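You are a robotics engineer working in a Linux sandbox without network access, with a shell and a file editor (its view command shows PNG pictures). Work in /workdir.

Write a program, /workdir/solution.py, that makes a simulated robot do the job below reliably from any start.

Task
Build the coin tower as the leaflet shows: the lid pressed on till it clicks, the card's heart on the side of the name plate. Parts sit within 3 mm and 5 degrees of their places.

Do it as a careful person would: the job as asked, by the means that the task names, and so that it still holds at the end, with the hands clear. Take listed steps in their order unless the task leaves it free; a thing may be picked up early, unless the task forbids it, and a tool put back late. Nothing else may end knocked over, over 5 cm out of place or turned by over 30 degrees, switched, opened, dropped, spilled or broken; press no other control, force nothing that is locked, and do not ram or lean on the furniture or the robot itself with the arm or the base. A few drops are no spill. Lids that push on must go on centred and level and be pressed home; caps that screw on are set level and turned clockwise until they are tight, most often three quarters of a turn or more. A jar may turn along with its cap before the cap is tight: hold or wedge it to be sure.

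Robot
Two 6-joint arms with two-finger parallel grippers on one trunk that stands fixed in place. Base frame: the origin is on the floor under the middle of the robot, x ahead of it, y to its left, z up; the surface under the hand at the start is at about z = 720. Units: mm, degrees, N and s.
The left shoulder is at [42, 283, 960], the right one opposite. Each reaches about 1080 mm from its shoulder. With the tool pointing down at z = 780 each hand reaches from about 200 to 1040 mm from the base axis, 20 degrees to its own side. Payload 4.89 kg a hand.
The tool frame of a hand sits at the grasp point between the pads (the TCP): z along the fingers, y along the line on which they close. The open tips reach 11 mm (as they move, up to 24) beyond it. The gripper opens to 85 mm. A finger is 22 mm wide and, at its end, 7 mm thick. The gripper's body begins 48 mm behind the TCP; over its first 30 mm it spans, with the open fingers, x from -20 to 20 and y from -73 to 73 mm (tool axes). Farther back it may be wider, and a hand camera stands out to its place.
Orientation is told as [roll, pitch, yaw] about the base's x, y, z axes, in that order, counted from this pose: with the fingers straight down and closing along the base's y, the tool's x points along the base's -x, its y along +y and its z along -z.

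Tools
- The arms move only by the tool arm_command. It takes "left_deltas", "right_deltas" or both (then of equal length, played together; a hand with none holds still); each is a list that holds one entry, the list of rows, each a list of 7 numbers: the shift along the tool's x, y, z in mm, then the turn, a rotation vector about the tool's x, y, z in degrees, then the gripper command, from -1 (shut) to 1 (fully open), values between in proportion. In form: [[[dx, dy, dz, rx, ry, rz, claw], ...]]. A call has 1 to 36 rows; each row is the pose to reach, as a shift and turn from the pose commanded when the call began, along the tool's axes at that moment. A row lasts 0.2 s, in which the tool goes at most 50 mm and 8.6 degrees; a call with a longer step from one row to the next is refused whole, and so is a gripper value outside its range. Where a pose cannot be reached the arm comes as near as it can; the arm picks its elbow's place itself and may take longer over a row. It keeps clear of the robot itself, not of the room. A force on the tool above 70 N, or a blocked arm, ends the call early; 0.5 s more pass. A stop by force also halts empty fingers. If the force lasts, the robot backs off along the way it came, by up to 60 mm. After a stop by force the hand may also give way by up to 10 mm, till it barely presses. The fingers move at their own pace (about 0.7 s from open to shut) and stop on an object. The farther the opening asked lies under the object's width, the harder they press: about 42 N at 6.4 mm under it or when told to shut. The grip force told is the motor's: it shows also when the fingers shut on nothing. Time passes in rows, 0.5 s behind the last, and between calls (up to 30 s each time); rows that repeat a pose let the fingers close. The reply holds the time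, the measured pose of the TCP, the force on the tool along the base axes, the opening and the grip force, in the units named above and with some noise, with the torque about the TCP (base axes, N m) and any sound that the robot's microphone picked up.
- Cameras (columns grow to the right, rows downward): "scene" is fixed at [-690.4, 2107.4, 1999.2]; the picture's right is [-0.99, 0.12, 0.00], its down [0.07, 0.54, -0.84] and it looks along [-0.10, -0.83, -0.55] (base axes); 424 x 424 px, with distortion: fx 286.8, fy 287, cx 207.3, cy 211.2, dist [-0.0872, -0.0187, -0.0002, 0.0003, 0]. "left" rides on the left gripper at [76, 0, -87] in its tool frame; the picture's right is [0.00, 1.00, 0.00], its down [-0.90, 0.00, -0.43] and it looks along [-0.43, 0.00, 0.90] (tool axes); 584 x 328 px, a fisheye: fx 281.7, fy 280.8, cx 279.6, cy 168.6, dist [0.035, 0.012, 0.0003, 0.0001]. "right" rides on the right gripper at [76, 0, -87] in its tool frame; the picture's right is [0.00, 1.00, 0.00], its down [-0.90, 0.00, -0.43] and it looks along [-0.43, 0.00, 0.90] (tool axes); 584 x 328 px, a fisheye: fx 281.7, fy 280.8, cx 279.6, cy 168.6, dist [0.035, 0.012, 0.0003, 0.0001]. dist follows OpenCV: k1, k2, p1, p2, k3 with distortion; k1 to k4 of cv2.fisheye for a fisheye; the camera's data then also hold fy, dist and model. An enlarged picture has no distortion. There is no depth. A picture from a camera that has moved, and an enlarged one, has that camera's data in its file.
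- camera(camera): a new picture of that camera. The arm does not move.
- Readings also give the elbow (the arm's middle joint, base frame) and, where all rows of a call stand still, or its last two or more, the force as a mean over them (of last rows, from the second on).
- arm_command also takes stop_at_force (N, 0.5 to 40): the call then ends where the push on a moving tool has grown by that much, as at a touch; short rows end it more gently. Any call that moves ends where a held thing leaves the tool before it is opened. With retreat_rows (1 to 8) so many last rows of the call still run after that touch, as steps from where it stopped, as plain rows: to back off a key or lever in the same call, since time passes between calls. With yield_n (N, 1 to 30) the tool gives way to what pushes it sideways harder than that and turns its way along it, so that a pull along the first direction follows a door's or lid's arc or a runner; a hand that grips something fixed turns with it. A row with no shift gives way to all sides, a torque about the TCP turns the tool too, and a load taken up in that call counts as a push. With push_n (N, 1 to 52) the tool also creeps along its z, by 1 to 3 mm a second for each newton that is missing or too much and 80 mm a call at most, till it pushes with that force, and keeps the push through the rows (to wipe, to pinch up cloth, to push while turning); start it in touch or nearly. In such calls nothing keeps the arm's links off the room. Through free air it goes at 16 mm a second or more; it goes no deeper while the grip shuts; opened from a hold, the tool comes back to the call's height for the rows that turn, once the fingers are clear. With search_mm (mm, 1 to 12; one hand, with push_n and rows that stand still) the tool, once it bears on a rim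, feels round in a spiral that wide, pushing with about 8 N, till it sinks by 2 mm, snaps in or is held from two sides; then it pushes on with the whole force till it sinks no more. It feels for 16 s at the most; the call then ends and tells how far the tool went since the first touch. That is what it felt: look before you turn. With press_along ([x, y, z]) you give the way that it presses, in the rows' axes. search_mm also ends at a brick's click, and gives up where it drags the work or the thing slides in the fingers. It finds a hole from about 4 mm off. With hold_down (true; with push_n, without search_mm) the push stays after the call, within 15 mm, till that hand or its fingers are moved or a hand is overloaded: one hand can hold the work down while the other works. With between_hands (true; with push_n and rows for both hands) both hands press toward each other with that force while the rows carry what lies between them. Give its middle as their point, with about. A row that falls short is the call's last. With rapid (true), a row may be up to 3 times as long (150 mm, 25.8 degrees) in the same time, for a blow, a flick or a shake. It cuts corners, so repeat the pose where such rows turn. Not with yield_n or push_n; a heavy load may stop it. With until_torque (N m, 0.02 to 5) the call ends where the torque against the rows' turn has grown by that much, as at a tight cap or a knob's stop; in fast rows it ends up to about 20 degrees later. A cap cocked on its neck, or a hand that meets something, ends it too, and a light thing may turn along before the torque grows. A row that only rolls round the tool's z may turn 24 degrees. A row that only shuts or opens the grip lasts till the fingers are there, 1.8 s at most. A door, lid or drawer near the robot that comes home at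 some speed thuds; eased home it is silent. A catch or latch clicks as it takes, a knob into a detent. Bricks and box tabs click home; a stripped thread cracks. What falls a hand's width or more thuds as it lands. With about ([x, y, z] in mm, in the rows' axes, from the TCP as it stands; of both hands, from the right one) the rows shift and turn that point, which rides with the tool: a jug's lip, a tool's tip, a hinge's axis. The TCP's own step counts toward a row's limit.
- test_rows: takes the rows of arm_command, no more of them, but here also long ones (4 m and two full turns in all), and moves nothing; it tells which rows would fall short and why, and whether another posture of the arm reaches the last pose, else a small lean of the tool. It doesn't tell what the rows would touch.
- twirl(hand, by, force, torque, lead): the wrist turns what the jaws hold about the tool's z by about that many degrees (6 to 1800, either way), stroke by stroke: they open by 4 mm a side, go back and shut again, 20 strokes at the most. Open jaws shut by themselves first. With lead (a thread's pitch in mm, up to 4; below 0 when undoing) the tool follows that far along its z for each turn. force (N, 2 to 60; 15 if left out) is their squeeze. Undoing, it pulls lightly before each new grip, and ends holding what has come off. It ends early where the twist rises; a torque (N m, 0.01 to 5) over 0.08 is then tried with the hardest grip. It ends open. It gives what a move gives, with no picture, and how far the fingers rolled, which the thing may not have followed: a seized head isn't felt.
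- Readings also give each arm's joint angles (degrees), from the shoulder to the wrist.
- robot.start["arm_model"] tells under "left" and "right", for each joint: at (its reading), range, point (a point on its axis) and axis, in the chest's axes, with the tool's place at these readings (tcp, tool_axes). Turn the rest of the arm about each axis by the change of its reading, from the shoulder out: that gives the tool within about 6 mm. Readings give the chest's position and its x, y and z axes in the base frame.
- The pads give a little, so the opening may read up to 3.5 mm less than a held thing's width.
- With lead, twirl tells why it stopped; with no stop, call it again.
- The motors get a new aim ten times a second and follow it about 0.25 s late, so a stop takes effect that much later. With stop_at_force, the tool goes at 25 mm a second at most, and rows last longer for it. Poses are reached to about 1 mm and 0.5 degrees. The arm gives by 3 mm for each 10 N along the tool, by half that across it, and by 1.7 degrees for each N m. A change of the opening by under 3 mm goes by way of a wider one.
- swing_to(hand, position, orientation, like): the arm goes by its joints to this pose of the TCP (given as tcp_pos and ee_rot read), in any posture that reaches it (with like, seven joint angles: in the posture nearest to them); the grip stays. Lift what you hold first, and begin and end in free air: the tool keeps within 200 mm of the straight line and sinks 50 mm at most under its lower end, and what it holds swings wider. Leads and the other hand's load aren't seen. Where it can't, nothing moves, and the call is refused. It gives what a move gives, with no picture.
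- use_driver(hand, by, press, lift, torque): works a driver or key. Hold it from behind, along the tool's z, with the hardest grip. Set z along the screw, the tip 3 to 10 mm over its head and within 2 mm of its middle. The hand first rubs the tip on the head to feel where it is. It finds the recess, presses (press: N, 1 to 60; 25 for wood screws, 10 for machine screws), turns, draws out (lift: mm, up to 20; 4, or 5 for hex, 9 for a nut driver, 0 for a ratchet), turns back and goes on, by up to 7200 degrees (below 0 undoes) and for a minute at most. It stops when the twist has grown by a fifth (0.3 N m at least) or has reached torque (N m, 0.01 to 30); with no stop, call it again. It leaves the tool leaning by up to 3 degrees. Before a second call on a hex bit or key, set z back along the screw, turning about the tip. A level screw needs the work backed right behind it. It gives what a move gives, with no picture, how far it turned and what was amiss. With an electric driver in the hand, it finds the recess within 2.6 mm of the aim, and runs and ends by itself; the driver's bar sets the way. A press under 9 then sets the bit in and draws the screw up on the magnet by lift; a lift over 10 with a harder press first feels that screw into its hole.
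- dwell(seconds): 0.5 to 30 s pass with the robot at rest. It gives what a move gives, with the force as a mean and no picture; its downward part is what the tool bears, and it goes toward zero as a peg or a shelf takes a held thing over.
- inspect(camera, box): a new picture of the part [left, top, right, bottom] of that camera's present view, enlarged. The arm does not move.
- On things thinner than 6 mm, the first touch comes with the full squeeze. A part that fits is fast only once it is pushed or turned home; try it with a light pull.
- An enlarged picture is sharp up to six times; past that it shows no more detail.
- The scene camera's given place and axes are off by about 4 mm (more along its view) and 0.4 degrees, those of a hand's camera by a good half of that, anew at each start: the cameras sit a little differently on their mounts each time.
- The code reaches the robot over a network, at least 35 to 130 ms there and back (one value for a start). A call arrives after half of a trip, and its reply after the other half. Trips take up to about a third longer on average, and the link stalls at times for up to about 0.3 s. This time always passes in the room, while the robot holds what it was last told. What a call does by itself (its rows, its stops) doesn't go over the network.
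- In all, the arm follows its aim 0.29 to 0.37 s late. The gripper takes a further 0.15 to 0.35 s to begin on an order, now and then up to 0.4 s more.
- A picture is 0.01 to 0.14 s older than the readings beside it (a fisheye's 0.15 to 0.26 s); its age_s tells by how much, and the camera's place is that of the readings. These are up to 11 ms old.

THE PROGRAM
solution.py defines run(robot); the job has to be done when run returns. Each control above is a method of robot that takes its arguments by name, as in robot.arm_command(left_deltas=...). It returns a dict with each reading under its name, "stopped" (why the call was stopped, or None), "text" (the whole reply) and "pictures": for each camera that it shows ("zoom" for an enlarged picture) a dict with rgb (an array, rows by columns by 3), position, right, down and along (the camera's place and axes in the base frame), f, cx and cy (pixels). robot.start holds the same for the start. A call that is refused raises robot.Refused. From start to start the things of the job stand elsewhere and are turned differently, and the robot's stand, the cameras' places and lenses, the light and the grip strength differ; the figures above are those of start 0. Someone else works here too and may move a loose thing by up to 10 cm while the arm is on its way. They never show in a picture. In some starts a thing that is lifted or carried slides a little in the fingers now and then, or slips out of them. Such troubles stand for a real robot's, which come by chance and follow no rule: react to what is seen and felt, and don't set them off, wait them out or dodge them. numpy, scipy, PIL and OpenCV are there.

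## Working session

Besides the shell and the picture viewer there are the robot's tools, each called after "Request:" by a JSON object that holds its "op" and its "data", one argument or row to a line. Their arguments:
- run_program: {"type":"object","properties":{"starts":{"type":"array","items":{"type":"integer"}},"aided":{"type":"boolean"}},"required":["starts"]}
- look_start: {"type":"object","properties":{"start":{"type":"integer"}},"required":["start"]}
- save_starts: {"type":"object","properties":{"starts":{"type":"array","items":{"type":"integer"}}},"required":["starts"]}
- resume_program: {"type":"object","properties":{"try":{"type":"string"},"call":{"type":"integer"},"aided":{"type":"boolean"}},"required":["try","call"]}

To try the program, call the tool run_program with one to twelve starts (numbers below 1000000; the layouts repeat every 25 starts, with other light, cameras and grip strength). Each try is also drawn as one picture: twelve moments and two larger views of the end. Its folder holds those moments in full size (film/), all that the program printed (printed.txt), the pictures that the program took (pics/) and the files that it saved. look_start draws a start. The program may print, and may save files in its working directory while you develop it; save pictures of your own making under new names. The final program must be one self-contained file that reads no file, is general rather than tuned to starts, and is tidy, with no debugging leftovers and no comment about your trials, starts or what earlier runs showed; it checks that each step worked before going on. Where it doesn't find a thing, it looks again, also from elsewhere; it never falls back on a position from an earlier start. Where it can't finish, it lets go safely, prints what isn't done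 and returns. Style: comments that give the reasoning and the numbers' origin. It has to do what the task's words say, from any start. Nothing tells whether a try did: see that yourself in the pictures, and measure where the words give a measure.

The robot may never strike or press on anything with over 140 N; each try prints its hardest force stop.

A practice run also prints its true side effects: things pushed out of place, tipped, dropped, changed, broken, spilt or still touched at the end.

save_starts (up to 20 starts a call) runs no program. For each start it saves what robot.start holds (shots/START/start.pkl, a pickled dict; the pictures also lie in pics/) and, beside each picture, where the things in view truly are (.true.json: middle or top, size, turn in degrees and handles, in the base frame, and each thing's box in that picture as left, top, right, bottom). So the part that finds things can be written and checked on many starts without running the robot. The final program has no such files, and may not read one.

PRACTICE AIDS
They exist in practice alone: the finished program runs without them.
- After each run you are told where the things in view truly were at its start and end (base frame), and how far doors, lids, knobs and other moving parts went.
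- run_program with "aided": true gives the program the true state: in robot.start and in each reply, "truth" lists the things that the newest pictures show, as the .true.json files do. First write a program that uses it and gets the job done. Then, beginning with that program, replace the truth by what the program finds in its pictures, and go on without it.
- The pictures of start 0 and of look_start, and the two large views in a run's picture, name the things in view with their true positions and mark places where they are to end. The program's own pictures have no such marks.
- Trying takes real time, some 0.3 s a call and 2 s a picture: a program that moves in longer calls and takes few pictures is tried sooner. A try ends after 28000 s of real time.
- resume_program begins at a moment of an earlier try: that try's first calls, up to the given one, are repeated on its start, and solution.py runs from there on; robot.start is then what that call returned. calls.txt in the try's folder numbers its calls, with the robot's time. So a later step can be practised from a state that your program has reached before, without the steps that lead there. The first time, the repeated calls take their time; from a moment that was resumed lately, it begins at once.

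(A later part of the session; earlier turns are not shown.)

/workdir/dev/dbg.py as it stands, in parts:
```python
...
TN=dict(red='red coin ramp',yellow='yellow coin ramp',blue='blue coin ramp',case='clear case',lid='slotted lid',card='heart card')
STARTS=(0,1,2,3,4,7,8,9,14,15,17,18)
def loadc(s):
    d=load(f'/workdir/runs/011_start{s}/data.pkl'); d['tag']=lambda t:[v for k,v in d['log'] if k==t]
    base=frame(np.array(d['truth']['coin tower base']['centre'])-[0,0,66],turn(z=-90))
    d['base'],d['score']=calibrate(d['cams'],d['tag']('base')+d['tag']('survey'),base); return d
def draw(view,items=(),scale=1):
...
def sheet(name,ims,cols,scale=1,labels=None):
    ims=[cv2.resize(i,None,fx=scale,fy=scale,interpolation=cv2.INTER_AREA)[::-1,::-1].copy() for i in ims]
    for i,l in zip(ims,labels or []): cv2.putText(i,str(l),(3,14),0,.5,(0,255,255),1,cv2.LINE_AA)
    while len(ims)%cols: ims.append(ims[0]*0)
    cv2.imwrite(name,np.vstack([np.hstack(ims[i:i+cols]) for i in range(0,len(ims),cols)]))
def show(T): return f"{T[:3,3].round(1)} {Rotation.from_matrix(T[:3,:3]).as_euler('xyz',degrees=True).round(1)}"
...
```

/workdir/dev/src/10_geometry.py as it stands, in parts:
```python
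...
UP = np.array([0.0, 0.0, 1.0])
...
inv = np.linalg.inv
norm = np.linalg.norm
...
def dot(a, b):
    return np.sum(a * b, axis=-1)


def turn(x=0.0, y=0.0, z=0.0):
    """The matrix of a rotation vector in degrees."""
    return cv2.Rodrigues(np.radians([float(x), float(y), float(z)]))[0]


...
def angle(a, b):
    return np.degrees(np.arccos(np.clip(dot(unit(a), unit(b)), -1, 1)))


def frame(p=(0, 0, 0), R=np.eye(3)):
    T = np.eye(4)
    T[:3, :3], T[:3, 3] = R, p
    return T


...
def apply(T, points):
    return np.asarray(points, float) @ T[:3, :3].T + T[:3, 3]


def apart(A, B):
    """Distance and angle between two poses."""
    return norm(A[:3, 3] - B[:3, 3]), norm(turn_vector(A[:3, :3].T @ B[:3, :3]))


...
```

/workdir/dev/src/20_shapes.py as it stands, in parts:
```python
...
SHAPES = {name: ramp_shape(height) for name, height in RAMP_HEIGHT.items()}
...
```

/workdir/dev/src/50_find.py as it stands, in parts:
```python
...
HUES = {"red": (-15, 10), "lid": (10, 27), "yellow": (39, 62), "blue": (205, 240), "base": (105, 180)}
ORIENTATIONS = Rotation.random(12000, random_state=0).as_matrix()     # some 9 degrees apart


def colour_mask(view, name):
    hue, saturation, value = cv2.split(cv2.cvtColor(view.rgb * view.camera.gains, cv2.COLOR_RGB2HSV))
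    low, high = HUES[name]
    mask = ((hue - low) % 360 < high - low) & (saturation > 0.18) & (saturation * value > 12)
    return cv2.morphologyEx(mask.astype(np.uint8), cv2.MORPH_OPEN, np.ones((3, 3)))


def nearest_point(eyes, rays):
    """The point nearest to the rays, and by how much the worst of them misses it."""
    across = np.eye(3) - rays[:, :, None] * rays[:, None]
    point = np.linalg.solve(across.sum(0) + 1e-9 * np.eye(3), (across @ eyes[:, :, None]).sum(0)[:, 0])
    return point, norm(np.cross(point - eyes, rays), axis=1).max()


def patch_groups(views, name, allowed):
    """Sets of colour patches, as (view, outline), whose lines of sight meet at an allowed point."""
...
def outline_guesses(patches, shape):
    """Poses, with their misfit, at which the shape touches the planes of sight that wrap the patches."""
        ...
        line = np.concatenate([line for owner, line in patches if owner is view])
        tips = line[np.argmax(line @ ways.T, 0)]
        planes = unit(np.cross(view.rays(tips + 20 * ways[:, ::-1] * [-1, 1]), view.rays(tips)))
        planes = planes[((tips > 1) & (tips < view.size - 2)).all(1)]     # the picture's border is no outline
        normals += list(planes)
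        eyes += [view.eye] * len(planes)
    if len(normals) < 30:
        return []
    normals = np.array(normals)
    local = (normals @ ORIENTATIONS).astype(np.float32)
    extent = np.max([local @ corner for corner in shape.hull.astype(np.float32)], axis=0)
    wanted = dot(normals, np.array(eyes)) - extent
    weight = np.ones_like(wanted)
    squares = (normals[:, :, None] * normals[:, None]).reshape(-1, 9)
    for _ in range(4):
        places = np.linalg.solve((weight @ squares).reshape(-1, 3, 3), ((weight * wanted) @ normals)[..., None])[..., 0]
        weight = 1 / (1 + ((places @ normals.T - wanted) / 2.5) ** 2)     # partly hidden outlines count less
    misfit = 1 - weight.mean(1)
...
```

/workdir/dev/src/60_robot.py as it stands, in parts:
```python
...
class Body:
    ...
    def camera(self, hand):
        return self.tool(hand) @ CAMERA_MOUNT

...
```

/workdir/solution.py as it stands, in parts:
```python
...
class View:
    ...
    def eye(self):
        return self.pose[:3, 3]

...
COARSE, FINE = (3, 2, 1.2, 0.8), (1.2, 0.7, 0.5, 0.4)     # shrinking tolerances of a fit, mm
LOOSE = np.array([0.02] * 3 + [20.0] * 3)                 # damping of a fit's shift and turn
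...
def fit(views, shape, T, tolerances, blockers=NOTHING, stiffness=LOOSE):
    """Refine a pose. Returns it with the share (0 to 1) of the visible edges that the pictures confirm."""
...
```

```bash
cd /workdir && python3 - <<'E'
p='/workdir/dev/src/50_find.py'; s=open(p).read()
a=s.index('    normals = np.array(normals)\n')
s=s[:a]+'''    normals, eyes = np.array(normals), np.array(eyes)
    turns = Rotation.random(250, random_state=0).as_matrix()
    centres = np.tile(np.linalg.lstsq(normals, dot(normals, eyes), rcond=None)[0], (len(turns), 1))
    for tolerance in np.geomspace(15, 1.5, 14):
        arms = (shape.hull - shape.centre) @ turns.transpose(0, 2, 1)
        arms = np.take_along_axis(arms, np.argmax(arms @ normals.T, 1)[..., None], 1)   # the touching corners
        excess = dot(centres[:, None] + arms - eyes, normals)
        weight = 1 / (1 + (excess / tolerance) ** 2)      # where something hides the thing, the outline is off
        slopes = np.concatenate([np.broadcast_to(normals, arms.shape), np.cross(arms, normals)], 2)
        weighted = (slopes * weight[..., None]).transpose(0, 2, 1)
        step = np.linalg.solve(weighted @ slopes + np.diag(LOOSE), -weighted @ excess[..., None])[..., 0]
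        centres, turns = centres + step[:, :3], Rotation.from_rotvec(step[:, 3:]).as_matrix() @ turns
    return [(1 - w.mean(), frame(c - R @ shape.centre, R)) for w, c, R in zip(weight, centres, turns)]


def distinct(guesses, shape, count):
    """The best few of the (misfit, pose) guesses that do not look alike."""
    kept = []
    for _, T in sorted(guesses, key=lambda guess: guess[0]):
        hull = apply(T, shape.hull)[:, None]
        if len(kept) < count and all(norm(hull - apply(K, shape.hull), axis=2).min(1).max() > 4 for K in kept):
            kept.append(T)
    return kept


'''
s=s.replace("ORIENTATIONS = Rotation.random(12000, random_state=0).as_matrix()     # some 9 degrees apart\n","")
open(p,'w').write(s)
E
cat > dev/t.py <<'E'
from dbg import *
allowed=lambda p: 300<p[0]<1000 and abs(p[1])<600 and 705<p[2]<810
ims=[];lab=[]
for s in STARTS:
    d=loadc(s)
    for n in ('red','yellow','blue','lid'):
        row=f'{s} {n:6}'
        for tag in ('survey',TN[n]):
            t0=time.time(); V=d['tag'](tag); sh=SHAPES[n]
            G=patch_groups(V,n,allowed)
            g=[x for grp in G for x in outline_guesses(grp,sh) if apply(x[1],sh.hull)[:,2].min()>712]
            mis={id(T):m for m,T in g}
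            g=distinct(g,sh,12)
            t1=time.time()
            R=sorted([fit(V,sh,T,COARSE)+(mis[id(T)],k) for k,T in enumerate(g)],key=lambda x:-x[1])
            if not R: row+=' none'; continue
            T=R[0][0]; tr=d['truth'][TN[n]]
            far=lambda r:min(apart(r[0],T)[1],apart(r[0]@frame(R=turn(z=180)),T)[1] if n=='lid' else 999)>20
            oth=[r for r in R if far(r)]; k=min((r[3],r[2]) for r in R if not far(r) and r[1]>R[0][1]-.03)
            row+=f' | {t1-t0:.1f}s sc {R[0][1]:.2f} mis {k[1]:.2f} k{k[0]} next {oth[0][1] if oth else 0:.2f} err {norm(apply(T,sh.centre)-tr["centre"]):.1f} tilt {angle(T[:3,2],UP):3.0f}'
        print(row)
E
python3 dev/t.py
```

```text
0 red    | 0.2s sc 0.39 mis 0.27 k0 next 0.30 err 6.5 tilt 156 | 0.1s sc 0.80 mis 0.31 k0 next 0.40 err 0.8 tilt  32
0 yellow | 0.3s sc 0.59 mis 0.25 k0 next 0.31 err 0.8 tilt   0 | 0.0s sc 0.90 mis 0.25 k0 next 0.65 err 1.6 tilt   0
0 blue   | 0.1s sc 0.72 mis 0.43 k1 next 0.45 err 1.1 tilt  43 | 0.0s sc 0.87 mis 0.29 k0 next 0.63 err 1.5 tilt  43
0 lid    | 0.3s sc 0.69 mis 0.44 k8 next 0.51 err 0.2 tilt  25 | 0.1s sc 0.76 mis 0.50 k4 next 0.47 err 0.8 tilt  26
1 red    | 0.2s sc 0.55 mis 0.36 k4 next 0.28 err 1.4 tilt 149 | 0.0s sc 0.86 mis 0.31 k0 next 0.69 err 1.0 tilt  32
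1 yellow | 0.4s sc 0.71 mis 0.26 k0 next 0.31 err 0.9 tilt   0 | 0.1s sc 0.90 mis 0.23 k0 next 0.49 err 0.9 tilt   0
1 blue   | 0.3s sc 0.69 mis 0.19 k0 next 0.44 err 1.0 tilt   0 | 0.1s sc 0.84 mis 0.19 k0 next 0.50 err 0.8 tilt   0
1 lid    | 0.6s sc 0.76 mis 0.11 k0 next 0.54 err 0.6 tilt   1 | 0.1s sc 0.90 mis 0.26 k0 next 0.61 err 1.0 tilt   1
2 red    | 0.4s sc 0.54 mis 0.14 k0 next 0.37 err 1.1 tilt   1 | 0.0s sc 0.82 mis 0.18 k0 next 0.54 err 1.6 tilt   1
2 yellow | 0.4s sc 0.50 mis 0.36 k2 next 0.31 err 1.2 tilt   1 | 0.1s sc 0.71 mis 0.36 k0 next 0.45 err 1.8 tilt   1
2 blue   | 0.2s sc 0.61 mis 0.38 k10 next 0.28 err 0.7 tilt   0 | 0.0s sc 0.88 mis 0.24 k0 next 0.48 err 0.8 tilt   0
2 lid    | 0.4s sc 0.74 mis 0.41 k2 next 0.46 err 1.5 tilt   0 | 0.0s sc 0.89 mis 0.68 k5 next 0.59 err 2.4 tilt   0
3 red    | 0.2s sc 0.61 mis 0.19 k0 next 0.41 err 1.8 tilt   0 | 0.0s sc 0.87 mis 0.04 k0 next 0.55 err 1.8 tilt   0
3 yellow | 0.2s sc 0.64 mis 0.16 k0 next 0.40 err 1.3 tilt   0 | 0.0s sc 0.74 mis 0.35 k4 next 0.66 err 6.7 tilt   0
3 blue   | 0.2s sc 0.65 mis 0.26 k0 next 0.38 err 0.9 tilt   0 | 0.0s sc 0.87 mis 0.15 k0 next 0.45 err 0.8 tilt   0
3 lid    | 0.4s sc 0.80 mis 0.29 k1 next 0.53 err 0.3 tilt   7 | 0.0s sc 0.82 mis 0.54 k0 next 0.55 err 0.2 tilt   7
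4 red    | 0.2s sc 0.69 mis 0.27 k0 next 0.52 err 0.9 tilt   1 | 0.1s sc 0.84 mis 0.13 k0 next 0.43 err 1.1 tilt   0
4 yellow | 0.3s sc 0.65 mis 0.30 k0 next 0.34 err 0.3 tilt   0 | 0.0s sc 0.92 mis 0.28 k0 next 0.44 err 0.5 tilt   0
4 blue   | 0.1s sc 0.86 mis 0.42 k0 next 0.44 err 0.7 tilt  90 | 0.0s sc 0.92 mis 0.29 k0 next 0.64 err 0.8 tilt  90
4 lid    | 0.4s sc 0.76 mis 0.12 k1 next 0.55 err 0.6 tilt   1 | 0.0s sc 0.90 mis 0.20 k0 next 0.59 err 1.1 tilt   0
7 red    | 0.2s sc 0.60 mis 0.47 k4 next 0.49 err 1.2 tilt  31 | 0.0s sc 0.83 mis 0.28 k1 next 0.71 err 1.0 tilt  31
7 yellow | 0.3s sc 0.67 mis 0.52 k7 next 0.43 err 0.7 tilt   0 | 0.1s sc 0.90 mis 0.27 k0 next 0.47 err 1.4 tilt   0
7 blue   | 0.1s sc 0.66 mis 0.48 k2 next 0.45 err 1.0 tilt  44 | 0.0s sc 0.78 mis 0.40 k1 next 0.47 err 0.4 tilt  44
7 lid    | 0.3s sc 0.61 mis 0.16 k1 next 0.40 err 1.1 tilt   0 | 0.1s sc 0.73 mis 0.29 k0 next 0.54 err 1.6 tilt   0
8 red    | 0.1s sc 0.58 mis 0.29 k1 next 0.47 err 1.4 tilt  18 | 0.0s sc 0.89 mis 0.13 k0 next 0.71 err 1.5 tilt  18
8 yellow | 0.1s sc 0.66 mis 0.27 k0 next 0.35 err 0.7 tilt  90 | 0.1s sc 0.56 mis 0.59 k10 next 0.40 err 28.5 tilt  84
8 blue   | 0.2s sc 0.66 mis 0.33 k3 next 0.42 err 0.3 tilt   0 | 0.0s sc 0.87 mis 0.24 k0 next 0.57 err 0.8 tilt   0
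8 lid    | 0.5s sc 0.73 mis 0.09 k1 next 0.52 err 1.9 tilt   1 | 0.0s sc 0.87 mis 0.22 k0 next 0.68 err 2.4 tilt   0
9 red    | 0.2s sc 0.57 mis 0.37 k2 next 0.35 err 1.3 tilt   1 | 0.0s sc 0.82 mis 0.27 k1 next 0.39 err 1.1 tilt   0
9 yellow | 0.3s sc 0.67 mis 0.38 k1 next 0.36 err 1.7 tilt  90 | 0.0s sc 0.84 mis 0.31 k0 next 0.64 err 1.6 tilt  90
9 blue   | 0.2s sc 0.65 mis 0.30 k0 next 0.33 err 1.4 tilt   0 | 0.0s sc 0.82 mis 0.16 k0 next 0.49 err 1.0 tilt   0
9 lid    | 0.6s sc 0.61 mis 0.17 k0 next 0.43 err 1.5 tilt   1 | 0.1s sc 0.86 mis 0.23 k1 next 0.58 err 1.8 tilt   0
14 red    | 0.3s sc 0.62 mis 0.16 k0 next 0.37 err 0.7 tilt   1 | 0.1s sc 0.82 mis 0.11 k0 next 0.51 err 1.0 tilt   0
14 yellow | 0.2s sc 0.66 mis 0.39 k1 next 0.38 err 1.3 tilt   0 | 0.1s sc 0.87 mis 0.32 k1 next 0.64 err 2.0 tilt   0
14 blue   | 0.2s sc 0.68 mis 0.38 k0 next 0.38 err 0.8 tilt   0 | 0.0s sc 0.83 mis 0.26 k0 next 0.65 err 0.6 tilt   0
14 lid    | 0.5s sc 0.64 mis 0.22 k1 next 0.48 err 1.3 tilt   1 | 0.0s sc 0.83 mis 0.31 k0 next 0.52 err 1.6 tilt   0
15 red    | 0.4s sc 0.63 mis 0.10 k0 next 0.38 err 1.5 tilt   0 | 0.1s sc 0.82 mis 0.26 k0 next 0.52 err 1.6 tilt   0
15 yellow | 0.2s sc 0.69 mis 0.34 k0 next 0.46 err 1.0 tilt  90 | 0.0s sc 0.91 mis 0.29 k0 next 0.50 err 1.9 tilt  90
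15 blue   | 0.2s sc 0.73 mis 0.28 k2 next 0.46 err 1.4 tilt   0 | 0.0s sc 0.85 mis 0.15 k0 next 0.62 err 2.0 tilt   0
15 lid    | 0.4s sc 0.75 mis 0.09 k1 next 0.49 err 1.6 tilt   1 | 0.0s sc 0.87 mis 0.18 k0 next 0.58 err 2.2 tilt   1
17 red    | 0.3s sc 0.63 mis 0.19 k0 next 0.37 err 1.4 tilt   0 | 0.0s sc 0.85 mis 0.09 k0 next 0.48 err 1.5 tilt   0
17 yellow | 0.5s sc 0.65 mis 0.36 k0 next 0.33 err 1.0 tilt   0 | 0.0s sc 0.89 mis 0.19 k0 next 0.41 err 1.1 tilt   0
17 blue   | 0.2s sc 0.63 mis 0.23 k1 next 0.48 err 1.4 tilt   0 | 0.0s sc 0.88 mis 0.16 k0 next 0.54 err 1.4 tilt   0
17 lid    | 0.4s sc 0.72 mis 0.14 k0 next 0.48 err 1.0 tilt   0 | 0.0s sc 0.88 mis 0.22 k0 next 0.59 err 1.5 tilt   0
18 red    | 0.2s sc 0.79 mis 0.48 k3 next 0.46 err 1.0 tilt  90 | 0.0s sc 0.91 mis 0.46 k3 next 0.61 err 0.6 tilt  90
18 yellow | 0.3s sc 0.62 mis 0.27 k0 next 0.29 err 1.7 tilt   0 | 0.0s sc 0.92 mis 0.29 k0 next 0.47 err 1.7 tilt   0
18 blue   | 0.1s sc 0.69 mis 0.20 k0 next 0.46 err 0.9 tilt   0 | 0.0s sc 0.90 mis 0.13 k0 next 0.67 err 0.9 tilt   0
18 lid    | 0.4s sc 0.72 mis 0.17 k2 next 0.51 err 1.3 tilt   0 | 0.0s sc 0.93 mis 0.34 k1 next 0.64 err 1.3 tilt   0
```

```bash
cd /workdir && cat > dev/t2.py <<'E'
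from dbg import *
ims=[];lab=[]
for s,n in ((2,'lid'),(3,'yellow'),(8,'yellow'),(18,'red'),(7,'blue'),(0,'red')):
    d=loadc(s)
    for v in d['tag'](TN[n]):
        im=draw(v); m=colour_mask(v,n); cv2.drawContours(im,cv2.findContours(m,cv2.RETR_LIST,1)[0],-1,(0,255,0),1); ims.append(im); lab.append(f'{s} {n}')
sheet('pics/a.png',ims,4,.7,lab)
E
python3 dev/t2.py
```

```text
(no output)
```

View /workdir/pics/a.png

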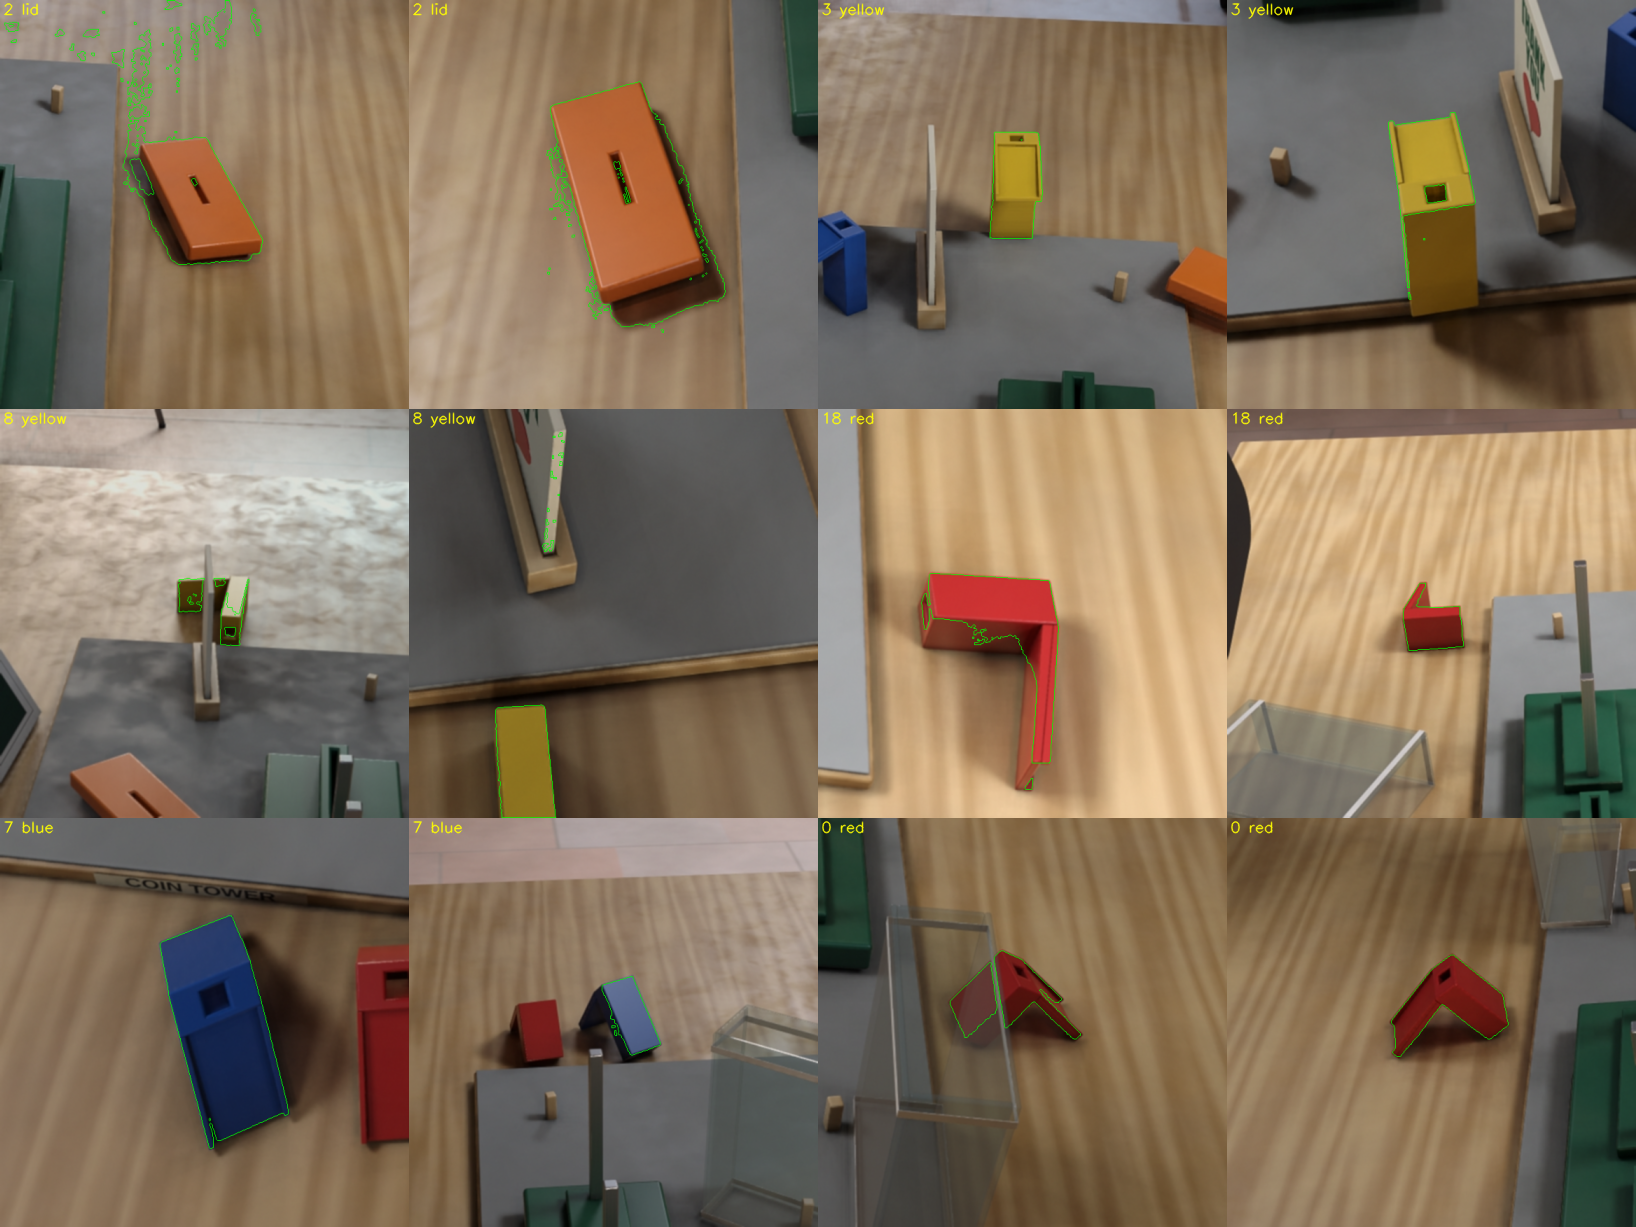

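```bash
cd /workdir && python3 - <<'E'
p='/workdir/dev/src/50_find.py'; s=open(p).read()
a=s.index('# Hues'); b=s.index('def nearest_point')
s=s[:a]+'''# Hues (degrees) once the colour cast is taken out; the wooden table lies between 28 and 38. The third
# figure is the least chroma, as a share of the picture's brightness: warm colours bleed into shadows.
COLOURS = {"red": (-15, 11, 0.25), "lid": (10, 27, 0.4), "yellow": (39, 62, 0.25),
           "blue": (205, 240, 0.08), "base": (105, 180, 0.06)}


def colour_mask(view, name):
    hue, saturation, value = cv2.split(cv2.cvtColor(view.rgb * view.camera.gains, cv2.COLOR_RGB2HSV))
    low, high, chroma = COLOURS[name]
    mask = ((hue - low) % 360 < high - low) & (saturation > 0.15) & (saturation * value > chroma * np.median(value))
    return cv2.morphologyEx(mask.astype(np.uint8), cv2.MORPH_OPEN, np.ones((3, 3)))


'''+s[b:]
a=s.index('def distinct')
s=s[:a]+'''def rectangle_guesses(views, length, width, z, low, high, colour=None):
    """Poses, with their misfit, of level rectangles at height z between two corners of the table.

    The pictures are laid flat on that plane, where they agree on edges that truly lie in it. Edge
    directions are kept as doubled angles, so the wood's grain counts as much against as for a rectangle.
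    """
    cell, field = 1.5, 0
    size = tuple(int(n) for n in (np.asarray(high) - low)[:2] / cell)
    plane = np.array([[cell, 0, low[0]], [0, cell, low[1]], [0, 0, z], [0, 0, 1]])
    for view in views:
        image = view.rgb if colour is None else np.dstack([np.float32(60) * colour_mask(view, colour)] * 3)
        lens = np.array([[view.f, 0, view.middle[0]], [0, view.f, view.middle[1]], [0, 0, 1]])
        flat = cv2.warpPerspective(image, lens @ inv(view.pose)[:3] @ plane, size,
                                   flags=cv2.INTER_LINEAR | cv2.WARP_INVERSE_MAP, borderMode=cv2.BORDER_REPLICATE)
        doubled = ((cv2.Sobel(flat, -1, 1, 0) + 1j * cv2.Sobel(flat, -1, 0, 1)) ** 2).sum(2) / 64
        field = field + doubled / (np.abs(doubled) + 6.0 ** 2) / len(views)
    reach = int(np.hypot(length, width) / 2 / cell) + 3
    steps = cell * np.arange(-reach, reach + 1)
    guesses = []
    for yaw in range(0, 180, 4):
        back = np.exp(-1j * np.radians(yaw))
        local = (steps + 1j * steps[:, None]) * back
        u, v = np.abs(local.real) - length / 2, np.abs(local.imag) - width / 2
        ends, sides = np.exp(-u ** 2 / 4) * (v < 0), np.exp(-v ** 2 / 4) * (u < 0)
        across = np.float32((field * back ** 2).real)
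        match = (cv2.filter2D(across, -1, ends / ends.sum()).clip(0)
                 * cv2.filter2D(-across, -1, sides / sides.sum()).clip(0))
        for _ in range(3):
            _, best, _, spot = cv2.minMaxLoc(match)
            guesses.append((-best, frame((plane @ (*spot, 1))[:3], turn(z=yaw))))
            cv2.circle(match, spot, 6, 0, -1)
    return guesses


'''+s[a:]
open(p,'w').write(s)
E
cat > dev/t2.py <<'E'
from dbg import *
ims=[];lab=[]
lo,hi=np.array([310,-580]),np.array([1000,580])
sh=SHAPES['case']
for s in STARTS:
    d=loadc(s); tr=d['truth'][TN['case']]
    V=d['tag']('survey')
    g=sorted(rectangle_guesses(V,240,90,754,lo,hi,'base'),key=lambda x:x[0]); print(s,'base',round(g[0][0],3),show(inv(d['base'])@g[0][1]))
    for tag in ('survey',TN['case']):
        t0=time.time(); V=d['tag'](tag); g=[]
        a,b=(lo,hi) if tag=='survey' else (np.array(tr['centre'])-130,np.array(tr['centre'])+130)
        for z in (720,732):
            for L,W,H,R in ((114,44,135,np.eye(3)),(114,135,44,turn(x=90)),(135,44,114,turn(y=90))):
                g+=[(m,T@frame((0,0,-H/2),R)@frame(-sh.centre)) for m,T in rectangle_guesses(V,L,W,z+H,a,b)]
        mis={id(T):m for m,T in g}
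        g=distinct(g,sh,20); t1=time.time()
        flip=frame((0,0,135),turn(x=180))
        R=sorted([fit(V,sh,T@F,COARSE)+(mis[id(T)],k) for k,T in enumerate(g) for F in (np.eye(4),flip)],key=lambda x:-x[1])
        T=R[0][0]; far=lambda r:norm(apply(r[0],sh.centre)-apply(T,sh.centre))>6
        oth=[r for r in R if far(r)]; k=min((r[3],r[2]) for r in R if not far(r))
        print(f'   {tag[:5]} {t1-t0:.1f} {time.time()-t1:.1f}s sc {R[0][1]:.2f} mis {k[1]:.2f} k{k[0]} next {oth[0][1] if oth else 0:.2f} fine {fit(V,sh,T,FINE)[1]:.2f} flip {fit(V,sh,T@flip,FINE)[1]:.2f}',(apply(T,sh.centre)-tr["centre"]).round(1),show(T),tr.get('tilt_deg'))
E
python3 dev/t2.py
```

```text
0 base -0.083 [-1.  -0.4 22.4] [   0.    0. -178.]
   surve 6.5 0.8s sc 0.43 mis -0.08 k0 next 0.26 fine 0.28 flip 0.27 [ 0.   0.7 -0.5] [502.9 166.1 731. ] [ 0.1  0.5 88. ] None
   clear 1.0 0.4s sc 0.69 mis -0.19 k0 next 0.65 fine 0.55 flip 0.47 [-0.   0.5  0.5] [502.6 166.3 732. ] [ 0.3  0.2 88.1] None
1 base -0.152 [-0.4 -0.8 22.6] [   0.    0. -178.]
   surve 6.4 0.8s sc 0.44 mis -0.11 k2 next 0.44 fine 0.31 flip 0.26 [ 0.1  0.4 -2.9] [608.5 329.9 742. ] [-92.4  -1.8   9.9] None
   clear 1.0 0.6s sc 0.62 mis -0.24 k0 next 0.58 fine 0.48 flip 0.37 [-0.6  0.6 -1.1] [608.  330.1 742.9] [-91.7  -0.2   9.9] None
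2 base -0.114 [-0.1  0.7 22.9] [  0.    0.  178.2]
   surve 6.4 1.0s sc 0.41 mis -0.24 k0 next 0.41 fine 0.24 flip 0.25 [-0.3 -0.7  0.3] [ 790.3 -104.9  731.8] [-0.5 -0.  72.6] None
   clear 1.1 0.6s sc 0.69 mis -0.16 k0 next 0.64 fine 0.55 flip 0.37 [-0.9 -0.8  2.2] [ 789.1 -105.2  733.7] [-0.1  0.4 72.1] None
3 base -0.111 [-0.2 -0.7 22.3] [  0.   -0.  178.1]
   surve 6.5 0.8s sc 0.48 mis -0.09 k0 next 0.44 fine 0.30 flip 0.29 [ 0.3 -0.2  0.7] [727.5 381.  732.3] [  0.9   0.2 126. ] None
   clear 1.1 0.7s sc 0.67 mis -0.14 k0 next 0.61 fine 0.53 flip 0.47 [0.5 0.6 1.3] [728.8 382.5 732.8] [ -0.2   0.2 126.9] None
4 base -0.144 [-0.2 -1.4 22.4] [  0.   0. 178.]
   surve 6.4 0.8s sc 0.44 mis -0.17 k1 next 0.42 fine 0.30 flip 0.32 [-0.2  0.1  1.8] [636.1 312.7 744.5] [-90.6   0.9   1.1] None
   clear 1.1 0.6s sc 0.59 mis -0.27 k4 next 0.46 fine 0.45 flip 0.37 [-0.1  2.3 -0.5] [636.6 314.9 744.6] [-92.7   0.4   1.4] None
7 base -0.096 [-0.3 -0.1 22.5] [   0.     0.  -178.1]
   surve 6.5 1.1s sc 0.42 mis -0.11 k0 next 0.40 fine 0.27 flip 0.25 [ 0.5 -0.4  0.1] [783.7  77.4 731.6] [ -0.6  -0.3 143.6] None
   clear 1.1 0.7s sc 0.61 mis -0.19 k0 next 0.34 fine 0.46 flip 0.38 [-0.5 -1.1  0.5] [781.9  75.4 732. ] [  0.7  -0.1 142.6] None
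8 base -0.09 [ 0.5 -0.4 22.4] [   0.    0. -178.]
   surve 6.7 1.0s sc 0.43 mis -0.21 k0 next 0.00 fine 0.28 flip 0.23 [ 1.3 -1.1 -1.6] [716.7 133.2 729.9] [ 0.1 -1.2 68.3] None
   clear 1.1 0.7s sc 0.67 mis -0.34 k0 next 0.62 fine 0.52 flip 0.38 [ 0.4 -1.4  0.4] [715.2 131.5 731.9] [ 0.1  0.2 68.6] None
9 base -0.091 [ 0.8  0.1 22. ] [   0.    0. -178.]
   surve 6.6 0.9s sc 0.39 mis -0.11 k0 next 0.35 fine 0.28 flip 0.24 [ 1.3  0.7 -1.7] [548.8 271.4 738.8] [-88.7  -0.1  10.7] None
   clear 1.1 0.7s sc 0.50 mis -0.17 k3 next 0.50 fine 0.35 flip 0.30 [ 1.7 -6.8  1.5] [524.6 396.6 743. ] [89.6 -0.4 10.4] None
14 base -0.11 [-0.6 -0.  21.5] [   0.    0. -178.]
   surve 6.5 0.9s sc 0.37 mis -0.09 k1 next 0.36 fine 0.25 flip 0.17 [ 6.7 -4.4  1.4] [417.6  44.  743.2] [89.8  0.1 59.4] None
   clear 1.1 0.5s sc 0.52 mis -0.15 k0 next 0.48 fine 0.33 flip 0.31 [ 0.4 -0.4  0.3] [527.4 -20.9 742.6] [-90.3   0.3  59.2] None
15 base -0.106 [ 0.2 -0.1 22.3] [  0.   0. 178.]
   surve 6.3 0.8s sc 0.41 mis -0.09 k0 next 0.39 fine 0.30 flip 0.24 [-0.9 -1.2 -1.1] [465.6 213.2 742.3] [-91.2   0.6  91.2] None
   clear 1.0 0.6s sc 0.50 mis -0.18 k1 next 0.49 fine 0.39 flip 0.26 [ 6.9 -1.5  0.2] [338.5 209.4 739.9] [88.1  0.6 91.8] None
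17 base -0.103 [ 1.7 -1.  22.2] [  0.    0.  177.9]
   surve 6.4 0.8s sc 0.42 mis -0.04 k2 next 0.37 fine 0.27 flip 0.24 [ 0.2  0.5 -1.4] [593.3 274.1 739.8] [-89.3   0.5 101.7] None
   clear 1.0 0.5s sc 0.60 mis -0.03 k16 next 0.50 fine 0.53 flip 0.51 [125.1 -94.4  31.9] [652.3 233.  769.4] [ 48.2  84.3 -41.9] None
18 base -0.108 [ 0.3  0.3 21.7] [  0.   -0.  177.9]
   surve 6.5 0.8s sc 0.44 mis -0.13 k0 next 0.36 fine 0.34 flip 0.24 [-1.3 -0.2 -1.1] [474.7  98.2 741.7] [-90.7  -0.1  66.8] None
   clear 1.1 0.5s sc 0.53 mis -0.20 k0 next 0.51 fine 0.35 flip 0.35 [-1.1 -1.  -0.5] [475.   97.5 742.5] [-90.8  -0.2  66.9] None
```

```bash
cd /workdir && cat > dev/t3.py <<'E'
from dbg import *
ims=[];lab=[]
for s in (1,9,14,15,17,8):
    d=loadc(s)
    for v in d['tag'](TN['case'])[:1]:
        ims.append(draw(v)); lab.append(f'{s}')
sheet('pics/a.png',ims,3,1,lab)
E
python3 dev/t3.py
```

```text
(no output)
```

View /workdir/pics/a.png

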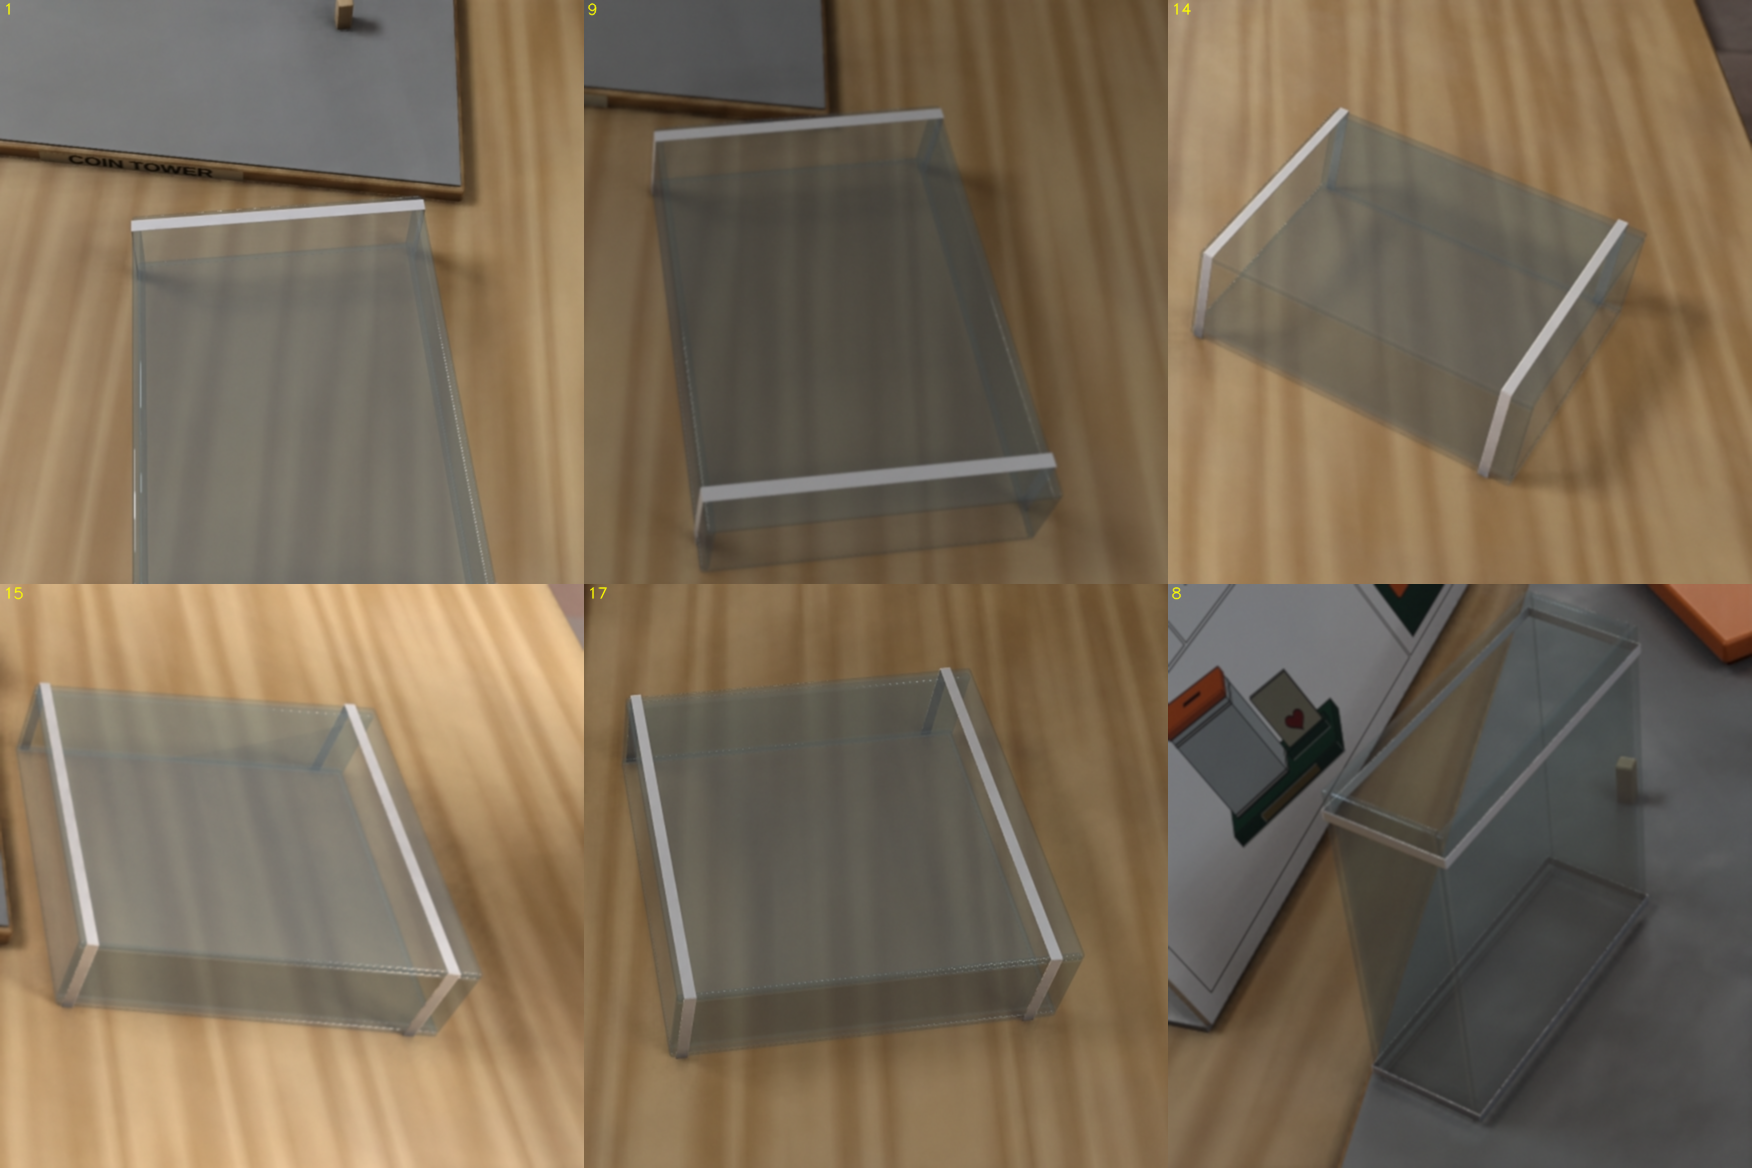

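```bash
cd /workdir && cat > dev/t3.py <<'E'
from dbg import *
sh=SHAPES['case']; out={}
for s in STARTS:
    d=loadc(s); tr=d['truth'][TN['case']]; c=np.array(tr['centre'])
    V=d['tag'](TN['case'])
    R=turn(x=90) if c[2]<760 else np.eye(3)
    r=max([fit(V,sh,frame(c,turn(z=y)@R)@frame(-sh.centre),(2,1.2,.8,.5),stiffness=np.array([30,30,30,1e9,1e9,20])) for y in range(0,360,3)],key=lambda r:r[1])
    T=r[0]; out[s]=T
    flip=frame((0,0,128.4),turn(x=180))
    row=f'{s} {show(T)}'
    raw=[v.rgb for v in V]
    for k in (1,2,3,5):
        for v,x in zip(V,raw): m=x.mean(2,keepdims=True); v.rgb=m+k*(x-m)
        a,b=fit(V,sh,T,FINE),fit(V,sh,T@flip,FINE)
        rnd=np.mean([fit(V,sh,frame((dx,dy,0))@T,FINE)[1] for dx,dy in ((15,13),(-14,12),(13,-16),(-12,-15))])
        row+=f' | k{k} {a[1]:.2f} d{a[1]-b[1]:.3f} rnd {rnd:.2f}'
    print(row)
pickle.dump(out,open('dev/case_gt.pkl','wb'))
E
python3 dev/t3.py
```

```text
0 [503.  166.2 731.8] [ -0.   -0.  -91.9] | k1 0.55 d0.030 rnd 0.12 | k2 0.57 d0.030 rnd 0.13 | k3 0.59 d0.040 rnd 0.14 | k5 0.62 d0.045 rnd 0.17
1 [608.1 330.1 741.9] [  90.     0.  -169.9] | k1 0.52 d0.043 rnd 0.19 | k2 0.55 d0.041 rnd 0.19 | k3 0.57 d0.042 rnd 0.20 | k5 0.60 d0.055 rnd 0.22
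2 [ 789.3 -104.6  733. ] [-0.  -0.  72.2] | k1 0.55 d0.055 rnd 0.16 | k2 0.54 d0.019 rnd 0.17 | k3 0.54 d0.013 rnd 0.17 | k5 0.54 d0.003 rnd 0.19
3 [728.4 382.5 732.6] [ -0.   0. 127.] | k1 0.53 d0.067 rnd 0.24 | k2 0.54 d0.063 rnd 0.25 | k3 0.54 d0.060 rnd 0.26 | k5 0.55 d0.050 rnd 0.27
4 [636.4 312.7 742.3] [  90.     0.  -178.6] | k1 0.48 d0.049 rnd 0.17 | k2 0.50 d0.047 rnd 0.17 | k3 0.52 d0.046 rnd 0.17 | k5 0.54 d0.060 rnd 0.19
7 [782.8  76.7 732.2] [ -0.    0.  -37.4] | k1 0.46 d0.073 rnd 0.20 | k2 0.47 d0.072 rnd 0.21 | k3 0.48 d0.073 rnd 0.22 | k5 0.50 d0.081 rnd 0.24
8 [715.5 131.9 731.8] [ 0.   0.  68.7] | k1 0.52 d0.053 rnd 0.11 | k2 0.54 d0.059 rnd 0.12 | k3 0.55 d0.058 rnd 0.13 | k5 0.57 d0.062 rnd 0.15
9 [548.3 270.9 742.1] [  90.     0.  -169.4] | k1 0.37 d0.018 rnd 0.13 | k2 0.41 d0.049 rnd 0.15 | k3 0.42 d0.056 rnd 0.17 | k5 0.44 d0.066 rnd 0.19
14 [526.8 -21.  742. ] [  90.    -0.  -121.1] | k1 0.33 d-0.024 rnd 0.16 | k2 0.36 d-0.013 rnd 0.17 | k3 0.38 d-0.011 rnd 0.18 | k5 0.40 d-0.017 rnd 0.21
15 [332.  210.4 742.6] [90.   0.  91.2] | k1 0.36 d0.029 rnd 0.16 | k2 0.37 d0.022 rnd 0.16 | k3 0.40 d0.030 rnd 0.16 | k5 0.43 d0.015 rnd 0.18
17 [593.5 274.2 741.4] [ 90.   -0.  -78.1] | k1 0.36 d0.036 rnd 0.14 | k2 0.36 d0.009 rnd 0.15 | k3 0.38 d0.016 rnd 0.16 | k5 0.40 d0.012 rnd 0.17
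18 [475.6  97.1 741.8] [  90.     0.  -113.5] | k1 0.35 d-0.024 rnd 0.15 | k2 0.37 d-0.008 rnd 0.16 | k3 0.38 d0.007 rnd 0.18 | k5 0.40 d0.016 rnd 0.20
```

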